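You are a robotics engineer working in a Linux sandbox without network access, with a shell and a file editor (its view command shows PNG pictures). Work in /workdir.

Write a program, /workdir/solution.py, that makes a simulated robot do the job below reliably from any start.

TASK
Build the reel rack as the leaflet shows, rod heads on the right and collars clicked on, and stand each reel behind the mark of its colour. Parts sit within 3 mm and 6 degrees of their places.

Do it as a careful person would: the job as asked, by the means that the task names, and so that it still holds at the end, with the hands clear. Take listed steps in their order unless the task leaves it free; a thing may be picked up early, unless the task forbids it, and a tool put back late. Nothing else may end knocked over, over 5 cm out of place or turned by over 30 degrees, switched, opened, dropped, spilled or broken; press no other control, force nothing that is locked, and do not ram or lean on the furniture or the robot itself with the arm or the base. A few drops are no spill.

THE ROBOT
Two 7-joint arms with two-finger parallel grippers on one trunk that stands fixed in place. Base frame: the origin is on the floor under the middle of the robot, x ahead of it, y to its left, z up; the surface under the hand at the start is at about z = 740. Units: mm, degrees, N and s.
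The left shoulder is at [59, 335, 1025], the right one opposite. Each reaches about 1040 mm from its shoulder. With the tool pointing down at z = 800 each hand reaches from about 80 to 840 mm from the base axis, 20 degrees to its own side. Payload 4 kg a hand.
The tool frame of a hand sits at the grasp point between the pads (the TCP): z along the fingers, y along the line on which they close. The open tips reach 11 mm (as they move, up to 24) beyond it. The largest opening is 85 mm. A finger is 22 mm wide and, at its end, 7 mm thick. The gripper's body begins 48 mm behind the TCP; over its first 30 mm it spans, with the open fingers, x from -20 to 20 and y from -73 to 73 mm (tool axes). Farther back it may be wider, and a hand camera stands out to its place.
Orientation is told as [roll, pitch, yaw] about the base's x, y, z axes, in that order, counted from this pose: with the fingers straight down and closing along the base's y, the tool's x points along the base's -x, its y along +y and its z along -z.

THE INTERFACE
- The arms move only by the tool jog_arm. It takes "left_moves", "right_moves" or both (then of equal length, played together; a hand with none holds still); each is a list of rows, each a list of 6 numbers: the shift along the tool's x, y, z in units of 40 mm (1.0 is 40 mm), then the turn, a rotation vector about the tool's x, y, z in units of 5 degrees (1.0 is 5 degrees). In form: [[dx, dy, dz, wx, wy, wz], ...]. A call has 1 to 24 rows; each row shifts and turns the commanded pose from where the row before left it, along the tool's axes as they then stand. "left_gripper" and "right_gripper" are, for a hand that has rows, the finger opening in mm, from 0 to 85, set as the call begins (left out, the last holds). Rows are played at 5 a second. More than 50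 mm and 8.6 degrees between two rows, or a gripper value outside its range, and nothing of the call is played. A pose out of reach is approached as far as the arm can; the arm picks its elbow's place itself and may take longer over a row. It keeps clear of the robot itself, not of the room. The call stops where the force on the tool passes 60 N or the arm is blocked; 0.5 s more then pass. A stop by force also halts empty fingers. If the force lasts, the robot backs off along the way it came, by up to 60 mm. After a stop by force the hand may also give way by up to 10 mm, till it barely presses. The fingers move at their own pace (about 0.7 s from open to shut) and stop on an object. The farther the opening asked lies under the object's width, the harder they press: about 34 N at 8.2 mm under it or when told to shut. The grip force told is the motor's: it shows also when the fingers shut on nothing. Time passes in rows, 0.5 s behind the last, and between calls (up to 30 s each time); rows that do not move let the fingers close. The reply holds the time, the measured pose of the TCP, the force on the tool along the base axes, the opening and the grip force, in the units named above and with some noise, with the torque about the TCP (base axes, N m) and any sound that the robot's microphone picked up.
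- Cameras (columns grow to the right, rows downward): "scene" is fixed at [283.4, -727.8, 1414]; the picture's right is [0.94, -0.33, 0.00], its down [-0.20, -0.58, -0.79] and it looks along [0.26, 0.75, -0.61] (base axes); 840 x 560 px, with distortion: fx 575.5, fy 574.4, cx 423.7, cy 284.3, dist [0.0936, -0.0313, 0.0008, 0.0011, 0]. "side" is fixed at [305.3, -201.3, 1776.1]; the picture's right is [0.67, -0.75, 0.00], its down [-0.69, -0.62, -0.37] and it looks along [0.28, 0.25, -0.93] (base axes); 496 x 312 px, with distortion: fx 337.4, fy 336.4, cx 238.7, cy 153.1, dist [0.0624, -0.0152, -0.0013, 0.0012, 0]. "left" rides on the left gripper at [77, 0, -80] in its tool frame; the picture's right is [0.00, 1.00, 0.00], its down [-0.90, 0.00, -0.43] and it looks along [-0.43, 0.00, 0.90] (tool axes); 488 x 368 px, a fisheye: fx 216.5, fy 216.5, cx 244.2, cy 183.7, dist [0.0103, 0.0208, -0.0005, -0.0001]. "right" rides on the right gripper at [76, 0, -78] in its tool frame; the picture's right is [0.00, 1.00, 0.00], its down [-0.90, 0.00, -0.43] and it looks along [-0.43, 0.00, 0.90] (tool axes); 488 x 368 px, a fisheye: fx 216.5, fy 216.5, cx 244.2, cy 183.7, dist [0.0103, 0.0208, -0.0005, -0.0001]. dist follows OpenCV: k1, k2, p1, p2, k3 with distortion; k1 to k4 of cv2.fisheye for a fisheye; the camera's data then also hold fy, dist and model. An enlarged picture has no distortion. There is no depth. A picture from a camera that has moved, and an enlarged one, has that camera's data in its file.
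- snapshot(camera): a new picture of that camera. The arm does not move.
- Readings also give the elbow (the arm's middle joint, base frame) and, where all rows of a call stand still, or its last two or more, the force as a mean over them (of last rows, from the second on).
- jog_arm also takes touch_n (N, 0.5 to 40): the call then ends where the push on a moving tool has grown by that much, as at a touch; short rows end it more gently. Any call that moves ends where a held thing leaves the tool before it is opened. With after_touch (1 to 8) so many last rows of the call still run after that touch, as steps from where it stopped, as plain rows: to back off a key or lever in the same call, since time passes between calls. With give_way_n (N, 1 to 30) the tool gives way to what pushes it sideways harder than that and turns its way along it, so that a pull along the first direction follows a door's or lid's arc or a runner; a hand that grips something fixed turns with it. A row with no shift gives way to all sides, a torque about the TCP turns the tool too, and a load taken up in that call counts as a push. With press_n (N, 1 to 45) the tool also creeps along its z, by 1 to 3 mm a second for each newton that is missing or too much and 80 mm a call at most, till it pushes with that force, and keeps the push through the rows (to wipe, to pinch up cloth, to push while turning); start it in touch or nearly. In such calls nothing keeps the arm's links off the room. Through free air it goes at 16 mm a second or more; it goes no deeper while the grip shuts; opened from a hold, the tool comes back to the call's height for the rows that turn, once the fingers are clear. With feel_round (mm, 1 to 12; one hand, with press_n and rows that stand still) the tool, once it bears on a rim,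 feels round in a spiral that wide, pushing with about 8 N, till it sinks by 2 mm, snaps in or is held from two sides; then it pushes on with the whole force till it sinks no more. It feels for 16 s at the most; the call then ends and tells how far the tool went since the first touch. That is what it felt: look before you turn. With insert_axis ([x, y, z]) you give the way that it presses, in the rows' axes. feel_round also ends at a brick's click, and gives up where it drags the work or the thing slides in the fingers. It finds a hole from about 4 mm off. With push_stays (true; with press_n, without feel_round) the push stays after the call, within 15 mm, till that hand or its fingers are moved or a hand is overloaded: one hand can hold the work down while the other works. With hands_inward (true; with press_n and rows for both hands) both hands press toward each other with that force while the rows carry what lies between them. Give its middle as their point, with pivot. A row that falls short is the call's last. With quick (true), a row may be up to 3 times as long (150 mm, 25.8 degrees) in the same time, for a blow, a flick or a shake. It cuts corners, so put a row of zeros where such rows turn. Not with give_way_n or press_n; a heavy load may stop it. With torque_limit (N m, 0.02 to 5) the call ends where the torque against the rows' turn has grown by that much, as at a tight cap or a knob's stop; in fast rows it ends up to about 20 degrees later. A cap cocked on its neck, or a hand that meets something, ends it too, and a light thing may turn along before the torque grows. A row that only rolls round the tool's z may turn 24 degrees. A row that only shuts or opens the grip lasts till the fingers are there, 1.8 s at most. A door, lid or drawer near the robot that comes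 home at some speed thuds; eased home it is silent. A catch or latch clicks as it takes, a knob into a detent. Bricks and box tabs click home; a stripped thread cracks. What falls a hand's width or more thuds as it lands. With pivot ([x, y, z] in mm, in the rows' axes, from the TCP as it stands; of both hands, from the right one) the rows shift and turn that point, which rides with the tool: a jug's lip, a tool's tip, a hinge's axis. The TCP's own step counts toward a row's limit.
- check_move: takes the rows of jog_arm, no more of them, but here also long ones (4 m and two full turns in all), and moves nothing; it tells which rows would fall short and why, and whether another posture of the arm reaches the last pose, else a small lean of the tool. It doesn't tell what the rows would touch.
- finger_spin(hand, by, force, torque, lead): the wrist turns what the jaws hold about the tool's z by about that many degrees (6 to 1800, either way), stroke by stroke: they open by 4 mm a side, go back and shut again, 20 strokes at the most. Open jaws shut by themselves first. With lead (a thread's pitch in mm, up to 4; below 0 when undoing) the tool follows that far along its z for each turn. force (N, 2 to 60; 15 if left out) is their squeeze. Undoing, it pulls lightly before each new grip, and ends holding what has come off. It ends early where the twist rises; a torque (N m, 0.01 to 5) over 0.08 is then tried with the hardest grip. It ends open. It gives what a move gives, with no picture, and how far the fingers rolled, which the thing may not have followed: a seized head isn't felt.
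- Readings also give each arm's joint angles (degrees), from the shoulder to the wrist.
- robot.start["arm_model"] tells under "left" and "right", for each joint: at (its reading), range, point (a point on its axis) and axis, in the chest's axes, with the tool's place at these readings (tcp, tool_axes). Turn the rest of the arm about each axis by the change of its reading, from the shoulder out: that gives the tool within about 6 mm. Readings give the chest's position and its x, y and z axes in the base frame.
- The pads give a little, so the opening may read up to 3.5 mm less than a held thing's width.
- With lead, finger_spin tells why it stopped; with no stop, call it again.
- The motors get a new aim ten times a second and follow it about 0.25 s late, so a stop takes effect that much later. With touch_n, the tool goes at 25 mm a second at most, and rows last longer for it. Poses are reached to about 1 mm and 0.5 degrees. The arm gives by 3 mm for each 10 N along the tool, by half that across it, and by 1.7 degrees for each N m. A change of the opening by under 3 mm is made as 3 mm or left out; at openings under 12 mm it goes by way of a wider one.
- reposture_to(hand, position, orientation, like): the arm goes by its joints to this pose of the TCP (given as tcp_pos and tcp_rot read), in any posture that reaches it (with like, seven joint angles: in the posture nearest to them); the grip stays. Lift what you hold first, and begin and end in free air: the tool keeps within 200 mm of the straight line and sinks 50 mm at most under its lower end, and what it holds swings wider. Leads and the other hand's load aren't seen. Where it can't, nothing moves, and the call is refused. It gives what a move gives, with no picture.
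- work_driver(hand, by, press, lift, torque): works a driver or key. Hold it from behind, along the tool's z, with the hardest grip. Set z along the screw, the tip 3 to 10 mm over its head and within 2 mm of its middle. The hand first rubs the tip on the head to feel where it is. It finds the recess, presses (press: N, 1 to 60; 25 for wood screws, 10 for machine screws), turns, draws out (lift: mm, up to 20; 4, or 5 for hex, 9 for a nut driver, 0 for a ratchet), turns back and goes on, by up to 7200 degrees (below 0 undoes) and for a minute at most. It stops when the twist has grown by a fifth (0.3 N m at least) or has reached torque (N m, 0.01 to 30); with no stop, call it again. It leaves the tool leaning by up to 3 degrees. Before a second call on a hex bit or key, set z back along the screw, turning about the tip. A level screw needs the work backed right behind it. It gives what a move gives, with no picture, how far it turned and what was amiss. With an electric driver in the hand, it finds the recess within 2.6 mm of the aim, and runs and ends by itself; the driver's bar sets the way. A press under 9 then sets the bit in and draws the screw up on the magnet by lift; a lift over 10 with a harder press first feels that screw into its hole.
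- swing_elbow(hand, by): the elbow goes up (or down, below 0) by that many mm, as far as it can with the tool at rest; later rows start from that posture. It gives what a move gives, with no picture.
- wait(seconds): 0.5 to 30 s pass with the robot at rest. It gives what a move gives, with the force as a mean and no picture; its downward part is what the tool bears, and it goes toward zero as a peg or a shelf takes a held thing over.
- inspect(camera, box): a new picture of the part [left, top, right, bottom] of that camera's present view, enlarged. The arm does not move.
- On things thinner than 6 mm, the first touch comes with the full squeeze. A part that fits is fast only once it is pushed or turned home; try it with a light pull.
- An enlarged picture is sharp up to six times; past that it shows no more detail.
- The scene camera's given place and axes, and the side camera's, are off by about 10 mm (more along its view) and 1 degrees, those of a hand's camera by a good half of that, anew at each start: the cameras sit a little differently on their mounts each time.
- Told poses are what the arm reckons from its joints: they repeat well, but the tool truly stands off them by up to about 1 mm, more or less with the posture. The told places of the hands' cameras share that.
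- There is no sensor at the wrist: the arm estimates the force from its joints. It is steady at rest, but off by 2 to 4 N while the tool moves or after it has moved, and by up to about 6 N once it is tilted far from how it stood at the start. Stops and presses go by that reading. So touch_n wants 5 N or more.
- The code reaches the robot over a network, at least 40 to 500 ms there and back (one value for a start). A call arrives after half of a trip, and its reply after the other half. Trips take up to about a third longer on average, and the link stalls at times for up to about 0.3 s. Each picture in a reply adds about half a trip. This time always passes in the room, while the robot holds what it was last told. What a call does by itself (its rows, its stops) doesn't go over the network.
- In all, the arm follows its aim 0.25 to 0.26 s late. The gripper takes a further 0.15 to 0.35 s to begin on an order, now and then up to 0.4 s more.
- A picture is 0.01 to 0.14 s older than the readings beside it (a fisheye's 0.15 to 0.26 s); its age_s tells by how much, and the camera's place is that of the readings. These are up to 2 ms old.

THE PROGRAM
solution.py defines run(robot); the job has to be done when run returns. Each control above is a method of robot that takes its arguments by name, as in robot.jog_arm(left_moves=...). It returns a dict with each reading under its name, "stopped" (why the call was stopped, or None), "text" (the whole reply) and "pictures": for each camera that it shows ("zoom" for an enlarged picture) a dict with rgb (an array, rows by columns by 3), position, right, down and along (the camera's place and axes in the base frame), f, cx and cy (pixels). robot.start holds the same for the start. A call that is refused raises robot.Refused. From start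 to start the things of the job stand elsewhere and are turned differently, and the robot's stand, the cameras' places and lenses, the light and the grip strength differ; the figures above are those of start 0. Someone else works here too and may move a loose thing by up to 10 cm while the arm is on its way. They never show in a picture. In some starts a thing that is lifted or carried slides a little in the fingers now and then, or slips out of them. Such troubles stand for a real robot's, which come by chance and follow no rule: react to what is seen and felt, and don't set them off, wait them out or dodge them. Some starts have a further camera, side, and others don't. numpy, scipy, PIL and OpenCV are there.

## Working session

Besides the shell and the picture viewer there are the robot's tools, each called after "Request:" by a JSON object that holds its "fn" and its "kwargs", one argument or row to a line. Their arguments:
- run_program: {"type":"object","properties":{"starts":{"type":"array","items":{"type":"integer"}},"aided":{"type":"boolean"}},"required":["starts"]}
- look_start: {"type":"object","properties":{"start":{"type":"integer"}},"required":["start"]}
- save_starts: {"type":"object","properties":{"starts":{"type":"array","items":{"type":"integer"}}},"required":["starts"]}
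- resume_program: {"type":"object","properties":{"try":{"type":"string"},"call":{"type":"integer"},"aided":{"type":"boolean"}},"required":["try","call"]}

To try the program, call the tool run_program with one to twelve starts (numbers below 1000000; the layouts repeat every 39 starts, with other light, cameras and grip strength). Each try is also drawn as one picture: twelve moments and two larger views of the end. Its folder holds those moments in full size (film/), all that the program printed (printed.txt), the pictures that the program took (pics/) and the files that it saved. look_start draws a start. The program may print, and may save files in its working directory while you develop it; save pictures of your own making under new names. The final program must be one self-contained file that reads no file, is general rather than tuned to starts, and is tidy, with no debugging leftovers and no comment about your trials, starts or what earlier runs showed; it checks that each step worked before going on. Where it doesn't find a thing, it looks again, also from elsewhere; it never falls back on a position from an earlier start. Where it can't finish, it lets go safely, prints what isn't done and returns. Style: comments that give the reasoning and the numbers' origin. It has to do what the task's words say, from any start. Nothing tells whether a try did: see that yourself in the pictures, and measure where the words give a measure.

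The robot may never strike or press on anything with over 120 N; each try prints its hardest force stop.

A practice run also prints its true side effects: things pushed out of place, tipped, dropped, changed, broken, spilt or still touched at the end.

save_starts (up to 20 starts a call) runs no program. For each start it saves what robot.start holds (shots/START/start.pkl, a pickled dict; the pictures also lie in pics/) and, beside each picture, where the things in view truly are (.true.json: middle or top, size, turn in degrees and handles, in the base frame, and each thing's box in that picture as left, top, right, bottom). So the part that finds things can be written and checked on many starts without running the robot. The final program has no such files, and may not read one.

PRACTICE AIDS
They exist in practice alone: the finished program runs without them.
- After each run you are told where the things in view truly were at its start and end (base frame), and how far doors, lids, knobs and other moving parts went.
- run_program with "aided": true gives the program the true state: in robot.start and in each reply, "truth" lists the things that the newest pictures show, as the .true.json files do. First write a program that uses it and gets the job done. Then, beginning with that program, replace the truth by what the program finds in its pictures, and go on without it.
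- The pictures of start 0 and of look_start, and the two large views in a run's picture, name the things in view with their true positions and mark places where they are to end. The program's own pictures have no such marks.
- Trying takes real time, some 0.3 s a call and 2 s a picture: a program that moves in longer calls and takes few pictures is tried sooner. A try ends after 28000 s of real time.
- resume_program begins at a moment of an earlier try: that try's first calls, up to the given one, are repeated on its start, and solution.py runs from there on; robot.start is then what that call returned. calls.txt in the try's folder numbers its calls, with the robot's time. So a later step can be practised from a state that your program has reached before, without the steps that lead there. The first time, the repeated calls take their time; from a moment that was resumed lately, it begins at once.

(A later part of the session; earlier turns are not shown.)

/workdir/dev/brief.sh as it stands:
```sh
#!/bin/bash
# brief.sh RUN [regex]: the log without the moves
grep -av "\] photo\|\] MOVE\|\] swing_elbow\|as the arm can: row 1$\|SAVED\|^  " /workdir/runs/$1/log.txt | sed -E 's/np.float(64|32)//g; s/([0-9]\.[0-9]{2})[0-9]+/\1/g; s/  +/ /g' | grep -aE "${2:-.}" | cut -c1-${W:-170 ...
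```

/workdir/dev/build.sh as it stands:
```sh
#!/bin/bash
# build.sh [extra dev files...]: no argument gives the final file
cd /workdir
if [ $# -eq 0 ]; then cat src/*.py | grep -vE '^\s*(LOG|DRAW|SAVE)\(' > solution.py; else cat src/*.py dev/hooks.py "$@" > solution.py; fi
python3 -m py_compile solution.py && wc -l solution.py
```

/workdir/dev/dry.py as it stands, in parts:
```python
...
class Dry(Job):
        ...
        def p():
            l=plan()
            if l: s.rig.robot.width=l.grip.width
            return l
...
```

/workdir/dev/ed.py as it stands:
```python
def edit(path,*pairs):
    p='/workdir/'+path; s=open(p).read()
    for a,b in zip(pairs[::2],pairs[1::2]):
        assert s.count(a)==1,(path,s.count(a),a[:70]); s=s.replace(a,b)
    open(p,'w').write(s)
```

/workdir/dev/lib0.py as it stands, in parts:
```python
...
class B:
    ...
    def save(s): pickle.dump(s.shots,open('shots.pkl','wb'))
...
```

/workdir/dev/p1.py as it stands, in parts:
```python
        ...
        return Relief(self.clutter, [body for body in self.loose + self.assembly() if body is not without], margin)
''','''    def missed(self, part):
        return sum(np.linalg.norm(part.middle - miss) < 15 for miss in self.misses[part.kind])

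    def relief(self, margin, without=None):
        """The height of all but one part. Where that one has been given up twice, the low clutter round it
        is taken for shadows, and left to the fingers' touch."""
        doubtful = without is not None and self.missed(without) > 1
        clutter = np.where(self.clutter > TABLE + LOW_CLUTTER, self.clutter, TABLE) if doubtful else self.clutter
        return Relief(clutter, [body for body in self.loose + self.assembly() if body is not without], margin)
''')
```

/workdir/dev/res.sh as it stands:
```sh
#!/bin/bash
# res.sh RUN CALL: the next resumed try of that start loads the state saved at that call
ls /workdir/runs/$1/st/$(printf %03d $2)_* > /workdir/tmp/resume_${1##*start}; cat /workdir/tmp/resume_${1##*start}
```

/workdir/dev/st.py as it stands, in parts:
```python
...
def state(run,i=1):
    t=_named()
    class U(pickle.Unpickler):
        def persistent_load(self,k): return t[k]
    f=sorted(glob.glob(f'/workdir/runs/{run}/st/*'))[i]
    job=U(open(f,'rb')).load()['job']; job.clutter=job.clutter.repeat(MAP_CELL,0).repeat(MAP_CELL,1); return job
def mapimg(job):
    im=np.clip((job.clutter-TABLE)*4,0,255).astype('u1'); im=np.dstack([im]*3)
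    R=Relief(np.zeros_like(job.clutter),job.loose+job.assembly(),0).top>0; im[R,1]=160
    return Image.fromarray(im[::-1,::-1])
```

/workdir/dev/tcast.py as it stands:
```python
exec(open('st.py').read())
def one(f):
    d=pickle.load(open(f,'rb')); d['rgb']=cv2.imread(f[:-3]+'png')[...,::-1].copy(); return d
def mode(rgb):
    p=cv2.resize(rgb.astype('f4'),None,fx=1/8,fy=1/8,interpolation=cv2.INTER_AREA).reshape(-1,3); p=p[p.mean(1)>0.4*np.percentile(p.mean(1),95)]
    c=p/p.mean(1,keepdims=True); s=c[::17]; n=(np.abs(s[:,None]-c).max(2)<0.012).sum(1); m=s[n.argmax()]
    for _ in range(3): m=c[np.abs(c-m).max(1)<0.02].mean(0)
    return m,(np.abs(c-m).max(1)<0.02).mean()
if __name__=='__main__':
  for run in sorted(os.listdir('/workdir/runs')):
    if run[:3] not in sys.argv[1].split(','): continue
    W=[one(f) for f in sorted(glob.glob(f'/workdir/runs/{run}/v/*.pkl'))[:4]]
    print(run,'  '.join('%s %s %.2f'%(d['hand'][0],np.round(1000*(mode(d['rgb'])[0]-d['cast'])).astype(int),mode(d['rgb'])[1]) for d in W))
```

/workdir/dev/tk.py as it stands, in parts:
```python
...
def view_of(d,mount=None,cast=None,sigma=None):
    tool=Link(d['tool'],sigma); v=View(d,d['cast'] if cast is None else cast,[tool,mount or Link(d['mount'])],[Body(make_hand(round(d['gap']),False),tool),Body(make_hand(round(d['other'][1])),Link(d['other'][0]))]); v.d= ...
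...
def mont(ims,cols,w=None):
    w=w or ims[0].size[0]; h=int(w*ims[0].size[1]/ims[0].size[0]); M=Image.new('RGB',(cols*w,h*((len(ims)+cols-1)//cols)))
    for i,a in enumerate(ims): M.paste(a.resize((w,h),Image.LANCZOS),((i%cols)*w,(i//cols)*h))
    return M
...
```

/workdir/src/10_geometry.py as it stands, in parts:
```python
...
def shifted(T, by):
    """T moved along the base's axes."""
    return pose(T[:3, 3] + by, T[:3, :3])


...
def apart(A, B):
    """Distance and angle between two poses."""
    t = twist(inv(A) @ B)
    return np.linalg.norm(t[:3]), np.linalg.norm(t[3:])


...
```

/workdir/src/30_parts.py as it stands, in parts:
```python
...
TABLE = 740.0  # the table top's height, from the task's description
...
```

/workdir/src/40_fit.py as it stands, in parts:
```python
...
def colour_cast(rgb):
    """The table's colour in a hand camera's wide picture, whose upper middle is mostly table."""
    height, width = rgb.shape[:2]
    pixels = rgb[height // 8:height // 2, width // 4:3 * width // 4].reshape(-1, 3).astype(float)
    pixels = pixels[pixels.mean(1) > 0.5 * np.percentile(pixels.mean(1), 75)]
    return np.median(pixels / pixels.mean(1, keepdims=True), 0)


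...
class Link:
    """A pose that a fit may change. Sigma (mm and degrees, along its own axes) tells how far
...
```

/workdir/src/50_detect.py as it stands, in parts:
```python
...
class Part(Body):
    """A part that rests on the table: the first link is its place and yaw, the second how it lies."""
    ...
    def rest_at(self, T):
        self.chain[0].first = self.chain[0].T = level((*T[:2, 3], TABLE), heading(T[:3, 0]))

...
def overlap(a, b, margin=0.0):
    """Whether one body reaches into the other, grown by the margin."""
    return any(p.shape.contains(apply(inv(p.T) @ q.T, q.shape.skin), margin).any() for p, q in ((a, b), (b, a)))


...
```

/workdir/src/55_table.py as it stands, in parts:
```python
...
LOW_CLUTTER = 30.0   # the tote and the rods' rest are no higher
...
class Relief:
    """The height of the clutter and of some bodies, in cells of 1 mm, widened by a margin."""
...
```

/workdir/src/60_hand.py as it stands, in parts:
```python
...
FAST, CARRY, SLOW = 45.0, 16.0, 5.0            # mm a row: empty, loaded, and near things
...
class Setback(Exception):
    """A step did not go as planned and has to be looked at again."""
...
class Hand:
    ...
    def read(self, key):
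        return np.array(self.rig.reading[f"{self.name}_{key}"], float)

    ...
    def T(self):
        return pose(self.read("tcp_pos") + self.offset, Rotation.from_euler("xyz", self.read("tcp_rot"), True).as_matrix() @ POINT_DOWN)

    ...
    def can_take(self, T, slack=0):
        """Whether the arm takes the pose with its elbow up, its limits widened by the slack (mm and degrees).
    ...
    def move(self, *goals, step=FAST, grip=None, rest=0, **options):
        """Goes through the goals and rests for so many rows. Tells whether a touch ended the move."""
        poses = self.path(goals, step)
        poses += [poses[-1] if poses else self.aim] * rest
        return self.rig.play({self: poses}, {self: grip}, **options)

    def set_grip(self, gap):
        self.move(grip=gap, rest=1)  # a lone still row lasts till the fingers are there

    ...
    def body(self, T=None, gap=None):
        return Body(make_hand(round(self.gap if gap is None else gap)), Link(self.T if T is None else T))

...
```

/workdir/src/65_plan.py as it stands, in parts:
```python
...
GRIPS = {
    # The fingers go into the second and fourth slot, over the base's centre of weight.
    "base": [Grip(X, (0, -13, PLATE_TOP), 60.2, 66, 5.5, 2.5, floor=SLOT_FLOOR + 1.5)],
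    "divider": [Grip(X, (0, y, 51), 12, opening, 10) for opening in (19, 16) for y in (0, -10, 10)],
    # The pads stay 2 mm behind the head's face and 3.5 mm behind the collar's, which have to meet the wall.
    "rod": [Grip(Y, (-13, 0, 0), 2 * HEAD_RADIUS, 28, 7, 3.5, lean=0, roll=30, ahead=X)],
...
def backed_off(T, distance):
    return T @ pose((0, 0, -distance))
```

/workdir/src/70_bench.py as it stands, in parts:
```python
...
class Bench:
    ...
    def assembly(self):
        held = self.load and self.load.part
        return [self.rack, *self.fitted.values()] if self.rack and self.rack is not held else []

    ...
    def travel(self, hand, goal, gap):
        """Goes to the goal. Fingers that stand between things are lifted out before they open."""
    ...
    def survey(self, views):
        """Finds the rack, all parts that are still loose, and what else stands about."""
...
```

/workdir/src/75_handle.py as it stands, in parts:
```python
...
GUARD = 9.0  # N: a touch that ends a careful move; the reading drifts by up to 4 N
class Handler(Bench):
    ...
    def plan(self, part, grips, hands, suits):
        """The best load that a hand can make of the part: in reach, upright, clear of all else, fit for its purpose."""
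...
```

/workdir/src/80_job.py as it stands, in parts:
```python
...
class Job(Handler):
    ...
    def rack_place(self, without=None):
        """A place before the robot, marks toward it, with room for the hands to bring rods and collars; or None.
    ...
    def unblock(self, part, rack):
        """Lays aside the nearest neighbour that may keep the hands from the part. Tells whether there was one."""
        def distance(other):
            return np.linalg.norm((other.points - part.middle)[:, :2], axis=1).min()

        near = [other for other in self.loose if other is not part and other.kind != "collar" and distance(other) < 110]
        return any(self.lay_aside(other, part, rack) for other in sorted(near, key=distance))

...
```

```bash
cd /workdir/dev; python3 - <<'E'
s=open('p1.py').read()
i=s.index("'''    def missed(self, part):")
s=s[:i]+"""'''    def missed(self, part):
        return sum(np.linalg.norm(part.middle - miss) < 15 for miss in self.misses[part.kind])

    def relief(self, margin, without=None, low_clutter=True):
        clutter = self.clutter if low_clutter else np.where(self.clutter > TABLE + LOW_CLUTTER, self.clutter, TABLE)
        return Relief(clutter, [body for body in self.loose + self.assembly() if body is not without], margin)
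''')
edit('src/75_handle.py',
'''        \"\"\"The best load that a hand can make of the part: in reach, upright, clear of all else, fit for its purpose.\"\"\"
        reliefs = [self.relief(margin, without=part) for margin in (0, 2, 5)]
''','''        \"\"\"The best load that a hand can make of the part: in reach, upright, clear of all else, fit for its purpose.
        Once a part has been given up twice, the low clutter is taken for shadows and left to the fingers' touch.\"\"\"
        reliefs = [self.relief(margin, without=part, low_clutter=self.missed(part) < 2) for margin in (0, 2, 5)]
''',
'''        if hand.move(tool, step=SLOW, rest=1, touch_n=GUARD):
            raise Setback(f"the fingers met something on the way to the {part.kind}")
        hand.set_grip(0)
        if not -4 < hand.gap - grip.width < 2:  # the pads give a little
            raise Setback(f"the fingers closed to {hand.gap:.1f} mm on the {part.kind}")
        self.in_work = self.load = load
''','''        self.pinch(load)
        self.in_work = self.load = load
''',
'''    def pick(self, part, plan):
''','''    def pinch(self, load):
        \"\"\"Feels the last stretch to the grasp, and closes the fingers.\"\"\"
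        hand = load.hand
        if hand.move(load.grasp, step=SLOW, rest=1, touch_n=GUARD):
            raise Setback(f"the fingers met something on the way to the {load.kind}")
        hand.set_grip(0)
        if not -4 < hand.gap - load.grip.width < 2:  # the pads give a little
            raise Setback(f"the fingers closed to {hand.gap:.1f} mm on the {load.kind}")

    def pick(self, part, plan):
''')
edit('src/80_job.py',
'''    def rack_place(self, without=None):
        \"\"\"A place before the robot, marks toward it, with room for the hands to bring rods and collars; or None.
''','''    def rack_places(self, without=None):
        \"\"\"Places before the robot, marks toward it, with room for the hands to bring rods and collars, best first.
''',
'''                return Part(self.rack.lie, T)
        return None
''','''                yield Part(self.rack.lie, T)
''',
'''            room = self.rack_place(without=part)
''','''            room = next(self.rack_places(without=part), None)
''',
'''        places = [self.rack_place()]
        if places == [None]:
''','''        places = list(itertools.islice(self.rack_places(), 1))
        if not places:
''',
'''    # ---- fetching a part for its seat
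''','''    def draw_rack_from(self, part):
        \"\"\"Slides the rack away from a part that has fallen next to it, by its most central divider or else by its
        slots. Tells whether it did.\"\"\"
        here = self.rack.T[:3, 3]
        shifts = [place.T[:3, 3] - here for place in self.rack_places(without=part) if apart(place.T, self.rack.T)[0] < 50]
        if not shifts or not any(overlap(part, body, 40.0) for body in self.assembly()):
            return False
        shift = max(shifts, key=lambda shift: shift @ (here - part.middle))
        handle = min((body for body in self.fitted.values() if body.kind == "divider"),
                     key=lambda divider: abs(divider.seat.T[0, 3]), default=self.rack)
        load = self.plan(handle, GRIPS[handle.kind], self.rig.hands, lambda load: load.hand.can_take(shifted(load.grasp, shift)))
        if load is None:
            return False
        hand, opening = load.hand, load.grip.opening
        self.travel(hand, backed_off(load.grasp, 40), opening)
        self.pinch(load)
        hand.move(shifted(load.grasp, shift), step=3.0, rest=1)
        hand.set_grip(opening)
        self.rack.rest_at(shifted(self.rack.T, shift))
        return True

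    # ---- fetching a part for its seat
''',
'''            misses = sum(np.linalg.norm(part.middle - miss) < 15 for miss in self.misses[seat.kind])
            return np.hypot(*((part.middle - self.rack.middle)[:2] * [0.5, 1])) + 150 * misses
''','''            return np.hypot(*((part.middle - self.rack.middle)[:2] * [0.5, 1])) + 150 * self.missed(part)
''',
'''        if any(self.unblock(part, self.rack) for part in stuck):
            raise Setback(f"a neighbour of the {seat.name} had to be laid aside")
''','''        if any(self.draw_rack_from(part) or self.unblock(part, self.rack) for part in stuck):
            raise Setback(f"room had to be made round the {seat.name}")
''')
"""
open('p1.py','w').write(s)
E
python3 p1.py; cd ..; dev/build.sh dev/exp_job.py; cat dev/dry.py | head -50; cd dev; cat > t50.py <<'E'
exec(open('tcast.py').read().split("if __name__")[0])
def old(rgb):
    h,w=rgb.shape[:2]; p=rgb[h//8:h//2,w//4:3*w//4].reshape(-1,3).astype(float); p=p[p.mean(1)>0.5*np.percentile(p.mean(1),75)]
    return np.median(p/p.mean(1,keepdims=True),0)
R=[]
for f in glob.glob('/workdir/shots/*/pics/000_[lr]*t.png')+glob.glob('/workdir/runs/02*/pics/000_[lr]*t.png'):
    rgb=cv2.imread(f)[...,::-1]; R.append((np.abs(old(rgb)-colour_cast(rgb)).max(),f))
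R.sort(reverse=True); print(len(R),[(round(a,3),f[9:]) for a,f in R[:6]],np.median([r[0] for r in R]))
ims=[]
for run in ('023_start50','018_start20','023_start49'):
    S=[one(f) for f in sorted(glob.glob(f'/workdir/runs/{run}/v/*.pkl'))[:10]]
    M={d['hand']:Link(d['mount']) for d in S}
    job=state(run,1)
    for h in job.rig.hands: h.cast=colour_cast(h.lens['rgb'])
    V=[view_of(d,getattr(job.rig,d['hand']).mount,getattr(job.rig,d['hand']).cast) for d in S[:4]]
    ims.append(mapimg(job)); job.loose=[]; job.survey(V); ims.append(mapimg(job)); print([round(v.glare.mean(),2) for v in V])
mont(ims,2,640).save('/workdir/tmp/map.png')
E
python3 t50.py | cut -c1-700
```

```text
2131 solution.py
# kinematic dry run of the planning: no pictures, a perfect arm
import sys,json,time,copy,traceback; sys.path.insert(0,'/workdir/dev')
from data import *
load_src(globals())
VERB='-v' in sys.argv
def LOG(*a):
    if VERB: print(*a)
def DRAW(*a): pass
def SAVE(j,n=''): LOG('=====',n,'%.1f'%time.process_time())
def TRUE(*a): pass
class Mock:
    class Refused(Exception): pass
    def __init__(s,start):
        s.start=pickle.load(open(f'/workdir/shots/{start}/start.pkl','rb')); s.r=dict(s.start); s.rows=0; s.job=None; s.bad=[]
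        s.T={h:pose(s.r[h+'_tcp_pos'],Rotation.from_euler('xyz',s.r[h+'_tcp_rot'],True).as_matrix()@POINT_DOWN) for h in('left','right')}
    def swing_elbow(s,**k): return s.r
    def reposture_to(s,**k): s.r=dict(s.r); s.r[k['hand']+'_joint angles']=k['like']; return s.r
    def jog_arm(s,**k):
        r=s.r=dict(s.r); n=0
        for h in('left','right'):
            hand=getattr(s.job.rig,h)
            for row in k.get(h+'_moves',[]):
                t=np.array(row)*np.repeat([40,5],3)
                if np.linalg.norm(t[:3])>50 or np.linalg.norm(t[3:])>8.6: raise s.Refused('row %s'%t)
                s.T[h]=s.T[h]@from_twist(t)
                if hand.stretch(s.T[h])>730: s.bad.append((h,round(hand.stretch(s.T[h])),[f.name for f in traceback.extract_stack()][-7:-3]))
            n=max(n,len(k.get(h+'_moves',[])))
            r[h+'_tcp_pos']=s.T[h][:3,3].tolist(); r[h+'_tcp_rot']=Rotation.from_matrix(s.T[h][:3,:3]@POINT_DOWN).as_euler('xyz',True).tolist()
            q=list(r[h+'_joint angles']); q[6]=(180-hand.winding(s.T[h]))*hand.side; r[h+'_joint angles']=q
            g=k.get(h+'_gripper')
            if g is not None:
                w=getattr(s,'width',0) if g==0 and getattr(s,'picking',None) else 0
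                r[h+'_finger_gap']=max(g,w); r[h+'_grasp_force']=30*(g==0)
        s.rows+=n+3; r['stopped']=None; r['heard']='snap'; return r
def truth(start):
    th={}
    for f in glob.glob(f'/workdir/shots/{start}/pics/*.true.json'):
        for t in json.load(open(f))['things']: th[(t['name'],tuple(t.get('centre',[0])))]=t
    return list(th.values())
class Dry(Job):
    def calibrate(s):
        c=np.full(MAP_SIZE,TABLE,np.float32); xs,ys=np.meshgrid(np.arange(840)+200,np.arange(1440)-720,indexing='ij')
        c+=np.clip((xs-830)*2.3,0,300)
        reels=[t for t in s.tr if t['name'].endswith(' reel')]; a,b=[np.array(f(reels,key=lambda t:t['centre'][1])['centre']) for f in(min,max)]
        ax=heading(b-a); loc=np.stack([xs-(a+b)[0]/2,ys-(a+b)[1]/2],-1)@turn(Z,ax)[:2,:2]
        c[(abs(loc[...,0])<112)&(abs(loc[...,1])<62)]=TABLE+30
        rods=[t for t in s.tr if 'steel' in t['name']]; d=np.subtract(rods[0]['centre'],rods[1]['centre'])
        for t in [t for t in s.tr if 'rest' not in t['name']]+[dict(name='rest',centre=np.mean([r['centre'] for r in rods],0),yaw=heading(d)+90)]:
            n,at=t['name'],(*t['centre'][:2],TABLE)
            if 'base' in n: s.rack=Part(LIES['base'][0],level(at,t['yaw'])@pose((0,16.5,0)))
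120 [(np.float64(0.076), 'runs/023_start50/pics/000_right.png'), (np.float64(0.007), 'runs/022_start39/pics/000_right.png'), (np.float64(0.006), 'shots/11/pics/000_right.png'), (np.float64(0.006), 'shots/393/pics/000_right.png'), (np.float64(0.006), 'shots/17/pics/000_right.png'), (np.float64(0.006), 'shots/400/pics/000_left.png')] 0.002146952005591396
survey [('green', 0, 669.0, 228.0, 793.0, 0.91), ('red', 0, 673.0, 278.0, 793.0, 0.71), ('blue', 0, 680.0, 380.0, 793.0, 0.86), ('yellow', 0, 676.0, 330.0, 793.0, 0.87), ('rod', 0, 560.0, -279.0, 758.0, 0.84), ('rod', 0, 608.0, -292.0, 758.0, 0.75), ('divider', 0, 522.0, 147.0, 771.0, 1.0), ('divider', 0, 400.0, 380.0, 771.0, 1.0), ('divider', 0, 529.0, 206.0, 771.0, 1.0), ('divider', 0, 406.0, 208.0, 771.0, 1.0), ('divider', 0, 444.0, 307.0, 771.0, 0.99), ('guide', 0, 653.0, 92.0, 750.0, 0.91), ('collar', 0, 578.0, 544.0, 749.0, 1.0), ('collar', 0, 741.0, 141.0, 749.0, 0.99), ('collar', 0, 713.0, -24.0, 749.0, 0.98), ('collar', 0, 575.0, 488.0, 749.0, 0.95), ('collar', 0, 574.0, 599.0, 749.
[np.float64(0.0), np.float64(0.77), np.float64(0.0), np.float64(0.8)]Traceback (most recent call last):
  File "/workdir/dev/t50.py", line 16, in <module>
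    ims.append(mapimg(job)); job.loose=[]; job.survey(V); ims.append(mapimg(job)); print([round(v.glare.mean(),2) for v in V])
                                           ~~~~~~~~~~^^^
  File "/workdir/src/70_bench.py", line 159, in survey
    self.tote += [part.middle for part in self.loose if part.kind in COLOURS]
    ^^^^^^^^^
AttributeError: 'Job' object has no attribute 'tote'
```

View /workdir/tmp/map.png

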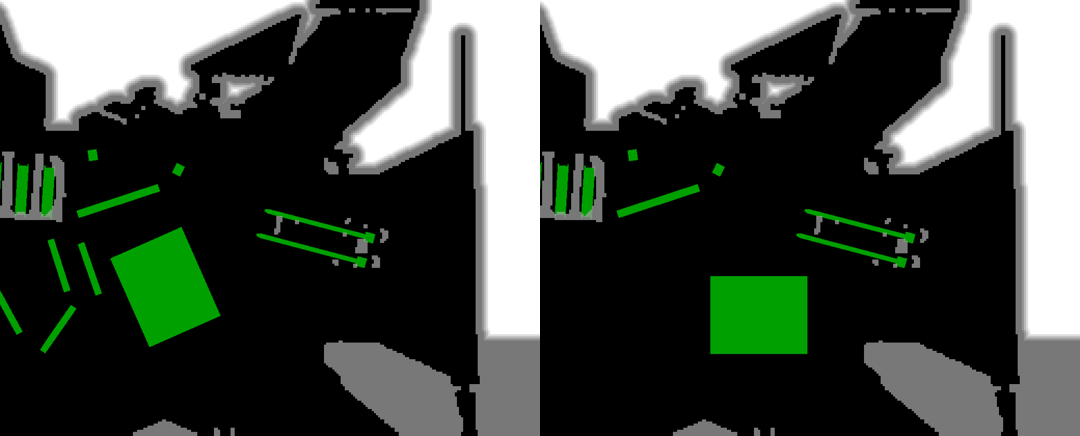

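```bash
cd /workdir/dev; sed -i 's/job.loose=\[\]; job.survey(V)/job.loose=[]; job.tote=[]; job.survey(V)/' t50.py; sed -i 's/^ims=\[\]/ims=[]\ndef LOG(*a): pass/' t50.py; python3 t50.py | cut -c1-300 | tail -3
```

```text
[np.float64(0.0), np.float64(0.77), np.float64(0.0), np.float64(0.8)]
[np.float64(0.0), np.float64(0.0), np.float64(0.0), np.float64(0.38)]
[np.float64(0.0), np.float64(0.0), np.float64(0.0), np.float64(0.0)]
```

View /workdir/tmp/map.png

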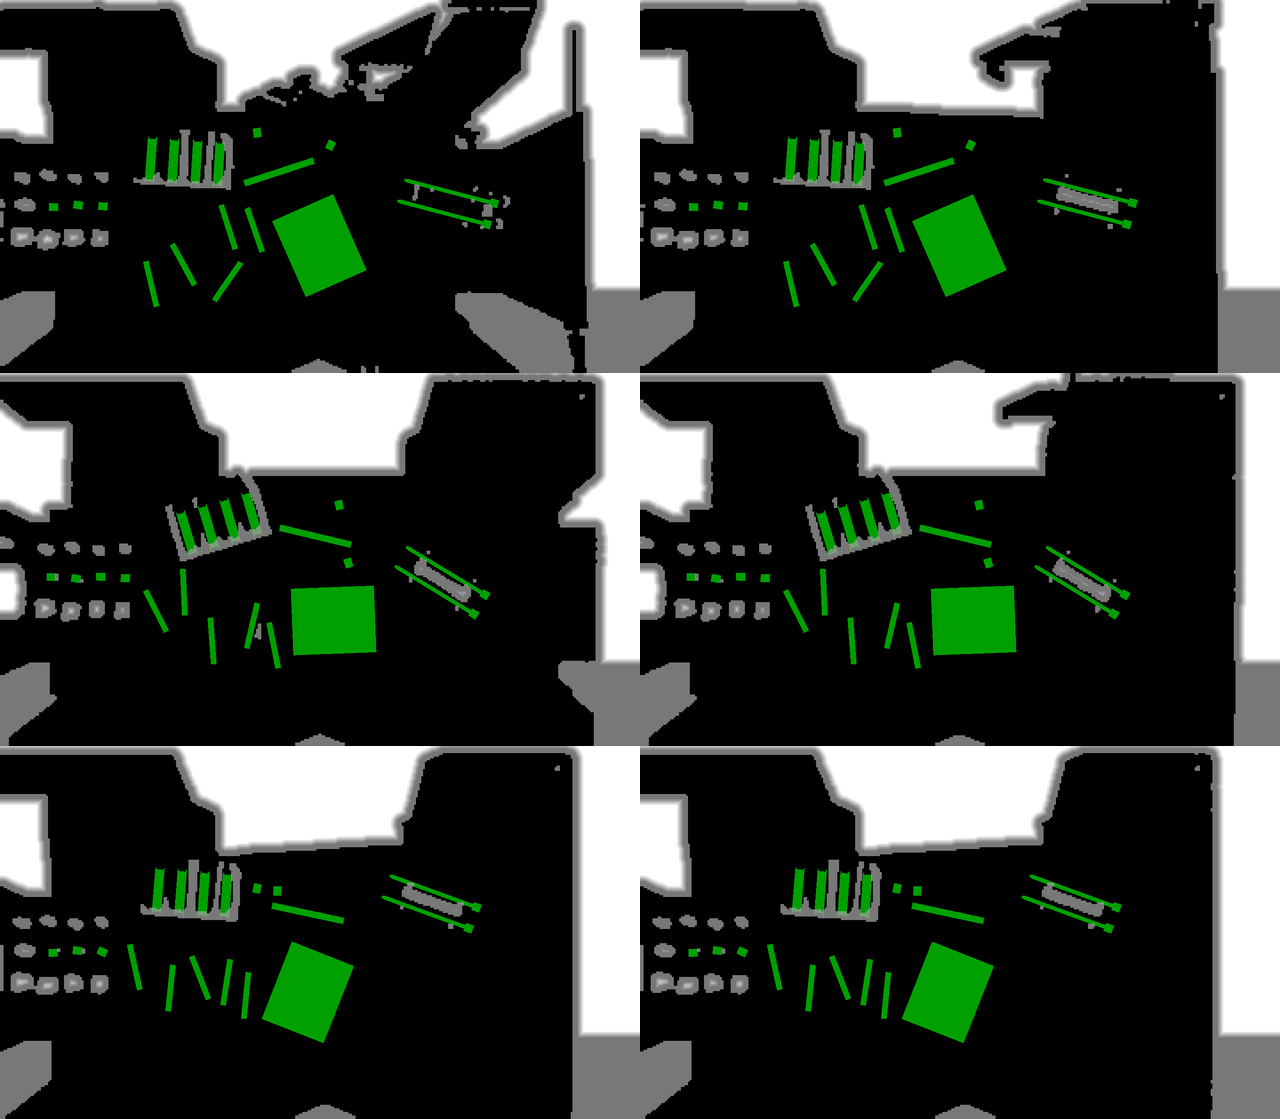

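```bash
cd /workdir; ls runs/023_start54/st | tr '\n' ' '; dev/res.sh 023_start54 334
```

```text
000_t0.0.pkl 021_t44.9.pkl 035_t84.6.pkl 050_t124.9.pkl 076_t166.4.pkl 104_t211.2.pkl 131_t260.4.pkl 158_t305.9.pkl 186_t353.7.pkl 218_t428.2.pkl 250_t502.8.pkl 296_t607.6.pkl 334_t710.7.pkl 376_t786.2.pkl 398_t842.7.pkl 425_t925.2.pkl 451_t1004.2.pkl 478_t1085.1.pkl 506_t1168.0.pkl 535_t1254.0.pkl /workdir/runs/023_start54/st/334_t710.7.pkl
```

Request:
{"fn": "resume_program", "kwargs": {
  "try": "023_start54",
  "call": 334
}}

```text
start 54: the program ran to its end; ended at 1178 s after 255 calls; force stops 0; side effects: none; picture: runs/025_start54/film.png
truly, at the start (base frame, mm): reel rack base middle [625.0, 103.0, 763.0], turned -10.0 degrees; black divider middle [556.0, 470.0, 771.0], turned -81.0 degrees; black divider middle [449.0, 361.0, 771.0], turned -67.0 degrees; black divider middle [582.0, 386.0, 771.0], turned -101.0 degrees; black divider middle [442.0, 265.0, 771.0], turned -64.0 degrees; black divider middle [440.0, 117.0, 771.0], turned -60.0 degrees; steel rod middle [727.0, -139.0, 758.0], turned -7.0 degrees; steel rod middle [777.0, -143.0, 758.0], turned -7.0 degrees; grey tape guide middle [528.0, -184.0, 750.0], turned -13.0 degrees; blue reel middle [773.0, 427.0, 793.0], turned 18.0 degrees; yellow reel middle [758.0, 378.0, 793.0], turned 18.0 degrees; red reel middle [742.0, 330.0, 793.0], turned 18.0 degrees; green reel middle [727.0, 282.0, 793.0], turned 18.0 degrees; orange collar middle [800.0, 158.0, 749.0], turned 49.0 degrees; orange collar middle [760.0, 101.0, 749.0], turned 102.0 degrees; blue servo middle [557.0, 537.0, 757.0], turned -93.0 degrees
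truly, at the end (base frame, mm): reel rack base middle [354.0, -143.0, 763.0], turned -90.0 degrees; black divider middle [370.0, -216.0, 781.0], turned -90.0 degrees; black divider middle [371.0, -143.0, 781.0], turned -90.0 degrees; black divider middle [370.0, -179.0, 781.0], turned -90.0 degrees; black divider middle [370.0, -106.0, 781.0], turned -90.0 degrees; black divider middle [371.0, -69.0, 781.0], turned -90.0 degrees; steel rod middle [405.0, -146.0, 773.0], turned 0.0 degrees; steel rod middle [337.0, -145.0, 773.0], turned 0.0 degrees; grey tape guide middle [305.0, -143.0, 768.0], turned -90.0 degrees; blue reel middle [371.0, -162.0, 816.0], turned 180.0 degrees; yellow reel middle [371.0, -198.0, 816.0], turned 180.0 degrees; red reel middle [371.0, -126.0, 816.0], turned 179.0 degrees; green reel middle [371.0, -89.0, 816.0], turned 179.0 degrees; orange collar middle [405.0, -41.0, 773.0], turned 179.0 degrees; orange collar middle [337.0, -40.0, 773.0], turned 180.0 degrees; blue servo middle [557.0, 537.0, 757.0], turned -93.0 degrees
front collar: room had to be made round the front collar
undone [] checked True
cpu 35
```

```bash
cd /workdir; W=170 dev/brief.sh 025_start54 | grep -A32 "===== front collar" | head -44; grep -E "draw_rack" runs/025_start54/log.txt | cut -c1-200
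```

```text
[376 783s] ===== front collar cpu 4 rss 128
[383 802s] SETBACK front collar room had to be made round the front collar
[392 818s] survey [('green', 0, 727.0, 283.0, 793.0, 0.98), ('red', 0, 742.0, 331.0, 793.0, 0.91), ('blue', 0, 773.0, 428.0, 793.0, 0.82), ('yellow', 0, 758.0, 379.0, 793
[397 840s] align [0.97 0.95] [-0.1 0.12 0.06 -0.04 -0.01 0.08]
[397 840s] sits back rod [0.92] [-0.45 0.19 -0.11 -0.02 0.38 -0.07] true None
[397 840s] sits front rod [0.72 0.88] [-0.03 -0.09 -1.15 0.04 1.97 -0.54] true None
[403 857s] study collar [399.13 4.79 748.27] [(1, array([400., 5., 748.]), 1.0), (1, array([403., -12., 723.]), 0.49)] true None
[403 857s] ===== front collar cpu 20 rss 239
[405 866s] find_again collar merit 1.00 [398.78 4.44 748.3 ] yaw 11.8 true None
[405 866s] grasp left [-0. 48. 0.] width 20.0
[409 872s] second look collar 0.98
[411 875s] carry collar via [464.87 60.4 ] length 141 fall [18. 18. 18. 18. 18. 18. 18. 18. 18. 18.]
[421 895s] seam [0.14 0.01]
[421 895s] find_again collar merit 1.00 [500.79 99.07 748.66] yaw -137.1 true None
[421 895s] grasp left [0. 0. 0.] width 20.0
[424 898s] second look collar 1.00
[426 902s] carry collar via [421.37 45.84] length 204 fall [18. 18. 18. 18. 18.]
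[431 910s] measure front collar [0. 0.94] [1.] slide [-1.91 0.31 -0.25 0.12 1.06 -0.51] rack [-0.74 -0.56 -0.05 -0.02 0.01 -0.17]
[438 921s] short -0.2 side [-0.23 -0.06 0.04 0.11 0.35 -0.22]
[439 924s] squeeze 11 [-3.2 24.9 11.3] [ 0.8 -27.9 3.8] False
[440 925s] TEXT heard: snap
[440 925s] squeeze 15 [-2. 29.4 12.1] [ 2.5 -37.7 4.9] True
[441 927s] pushed -1.8
[447 934s] align [0.94] [ 0.98 0.41 0.05 -0.01 -0.01 0.09]
[447 934s] ===== tape guide cpu 24 rss 239
[450 941s] find_again guide merit 0.94 [ 528.17 -184.15 749.9 ] yaw 167.4 true None
[450 941s] grasp left [0. 0. 0.] width 17.0
[453 945s] second look guide 0.99
[456 950s] carry guide via [495. -49.5] length 351 fall [32. 34. 34. 55. 88. 88. 88. 88.]
[462 962s] measure tape guide [0.97 0.92] [0.96 0.94] slide [-2.09 -1.19 -0.05 -0.15 -0.6 -0.16] rack [-0.36 0.22 0.26 -0.01 -0.01 -0.05]
[467 969s] short -0.3 side [-0.44 0.12 0.26 0.14 -0.01 -0.12]
[468 972s] pushed -0.3
[474 978s] align [1. 0.99] [-0.18 0.06 -0.11 -0.02 0. 0.03]
[474 978s] sits tape guide [0.89 0.84] [ 0.22 0.68 -0.08 0.92 0.09 0.16] true None
[474 978s] ===== green reel cpu 25 rss 239
[476 984s] find_again green merit 0.91 [726.09 281.31 793. ] yaw 72.1 true None
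[476 984s] grasp left [0. 0. 0.] width 20.0
[479 988s] second look green 0.96
[481 992s] carry green via [611.45 96.39] length 435 fall [45. 46. 32. 32. 32. 32. 32. 32. 32. 72.]
[484 1000s] align [1.] [ 0.25 -0.62 0.08 -0.02 0.01 0.05]
[378 788s] MOVE draw_rack_from/travel moves=2 r [402.4, -237.9, 846.0] [-0.1, -0.1, 90.2] F[0.9, -0.4, 0.7] g0.0/30 q[33, 25, 24, 121, -16, 37, -88] 
[379 792s] MOVE draw_rack_from/travel moves=15 gripper=19.0 r [368.9, -100.8, 855.7] [0.2, -0.1, -179.9] F[2.5, 1.4, 1.8] g18.9/0 q[35, 26, -1, 114, 1, 41, -37] 
[380 794s] MOVE draw_rack_from/pinch touch_n=9.0 moves=10 r [369.1, -100.5, 814.6] [0.2, -0.2, -179.9] F[1.3, 1.0, 2.7] g18.9/0 q[36, 31, -1, 116, 1, 34, -38] 
[382 800s] MOVE <genexpr>/draw_rack_from moves=18 r [370.4, -145.5, 815.7] [-1.0, 0.2, -179.9] F[0.5, 9.9, 0.0] g11.8/37 q[28, 28, -2, 121, 1, 30, -31] 
[383 802s] MOVE draw_rack_from/set_grip moves=1 gripper=19.0 r [370.3, -145.4, 815.5] [-1.1, 0.1, 180.0] F[-0.6, 3.3, 2.7] g18.9/0 q[28, 28, -2, 121, 1, 30, -31] 
```

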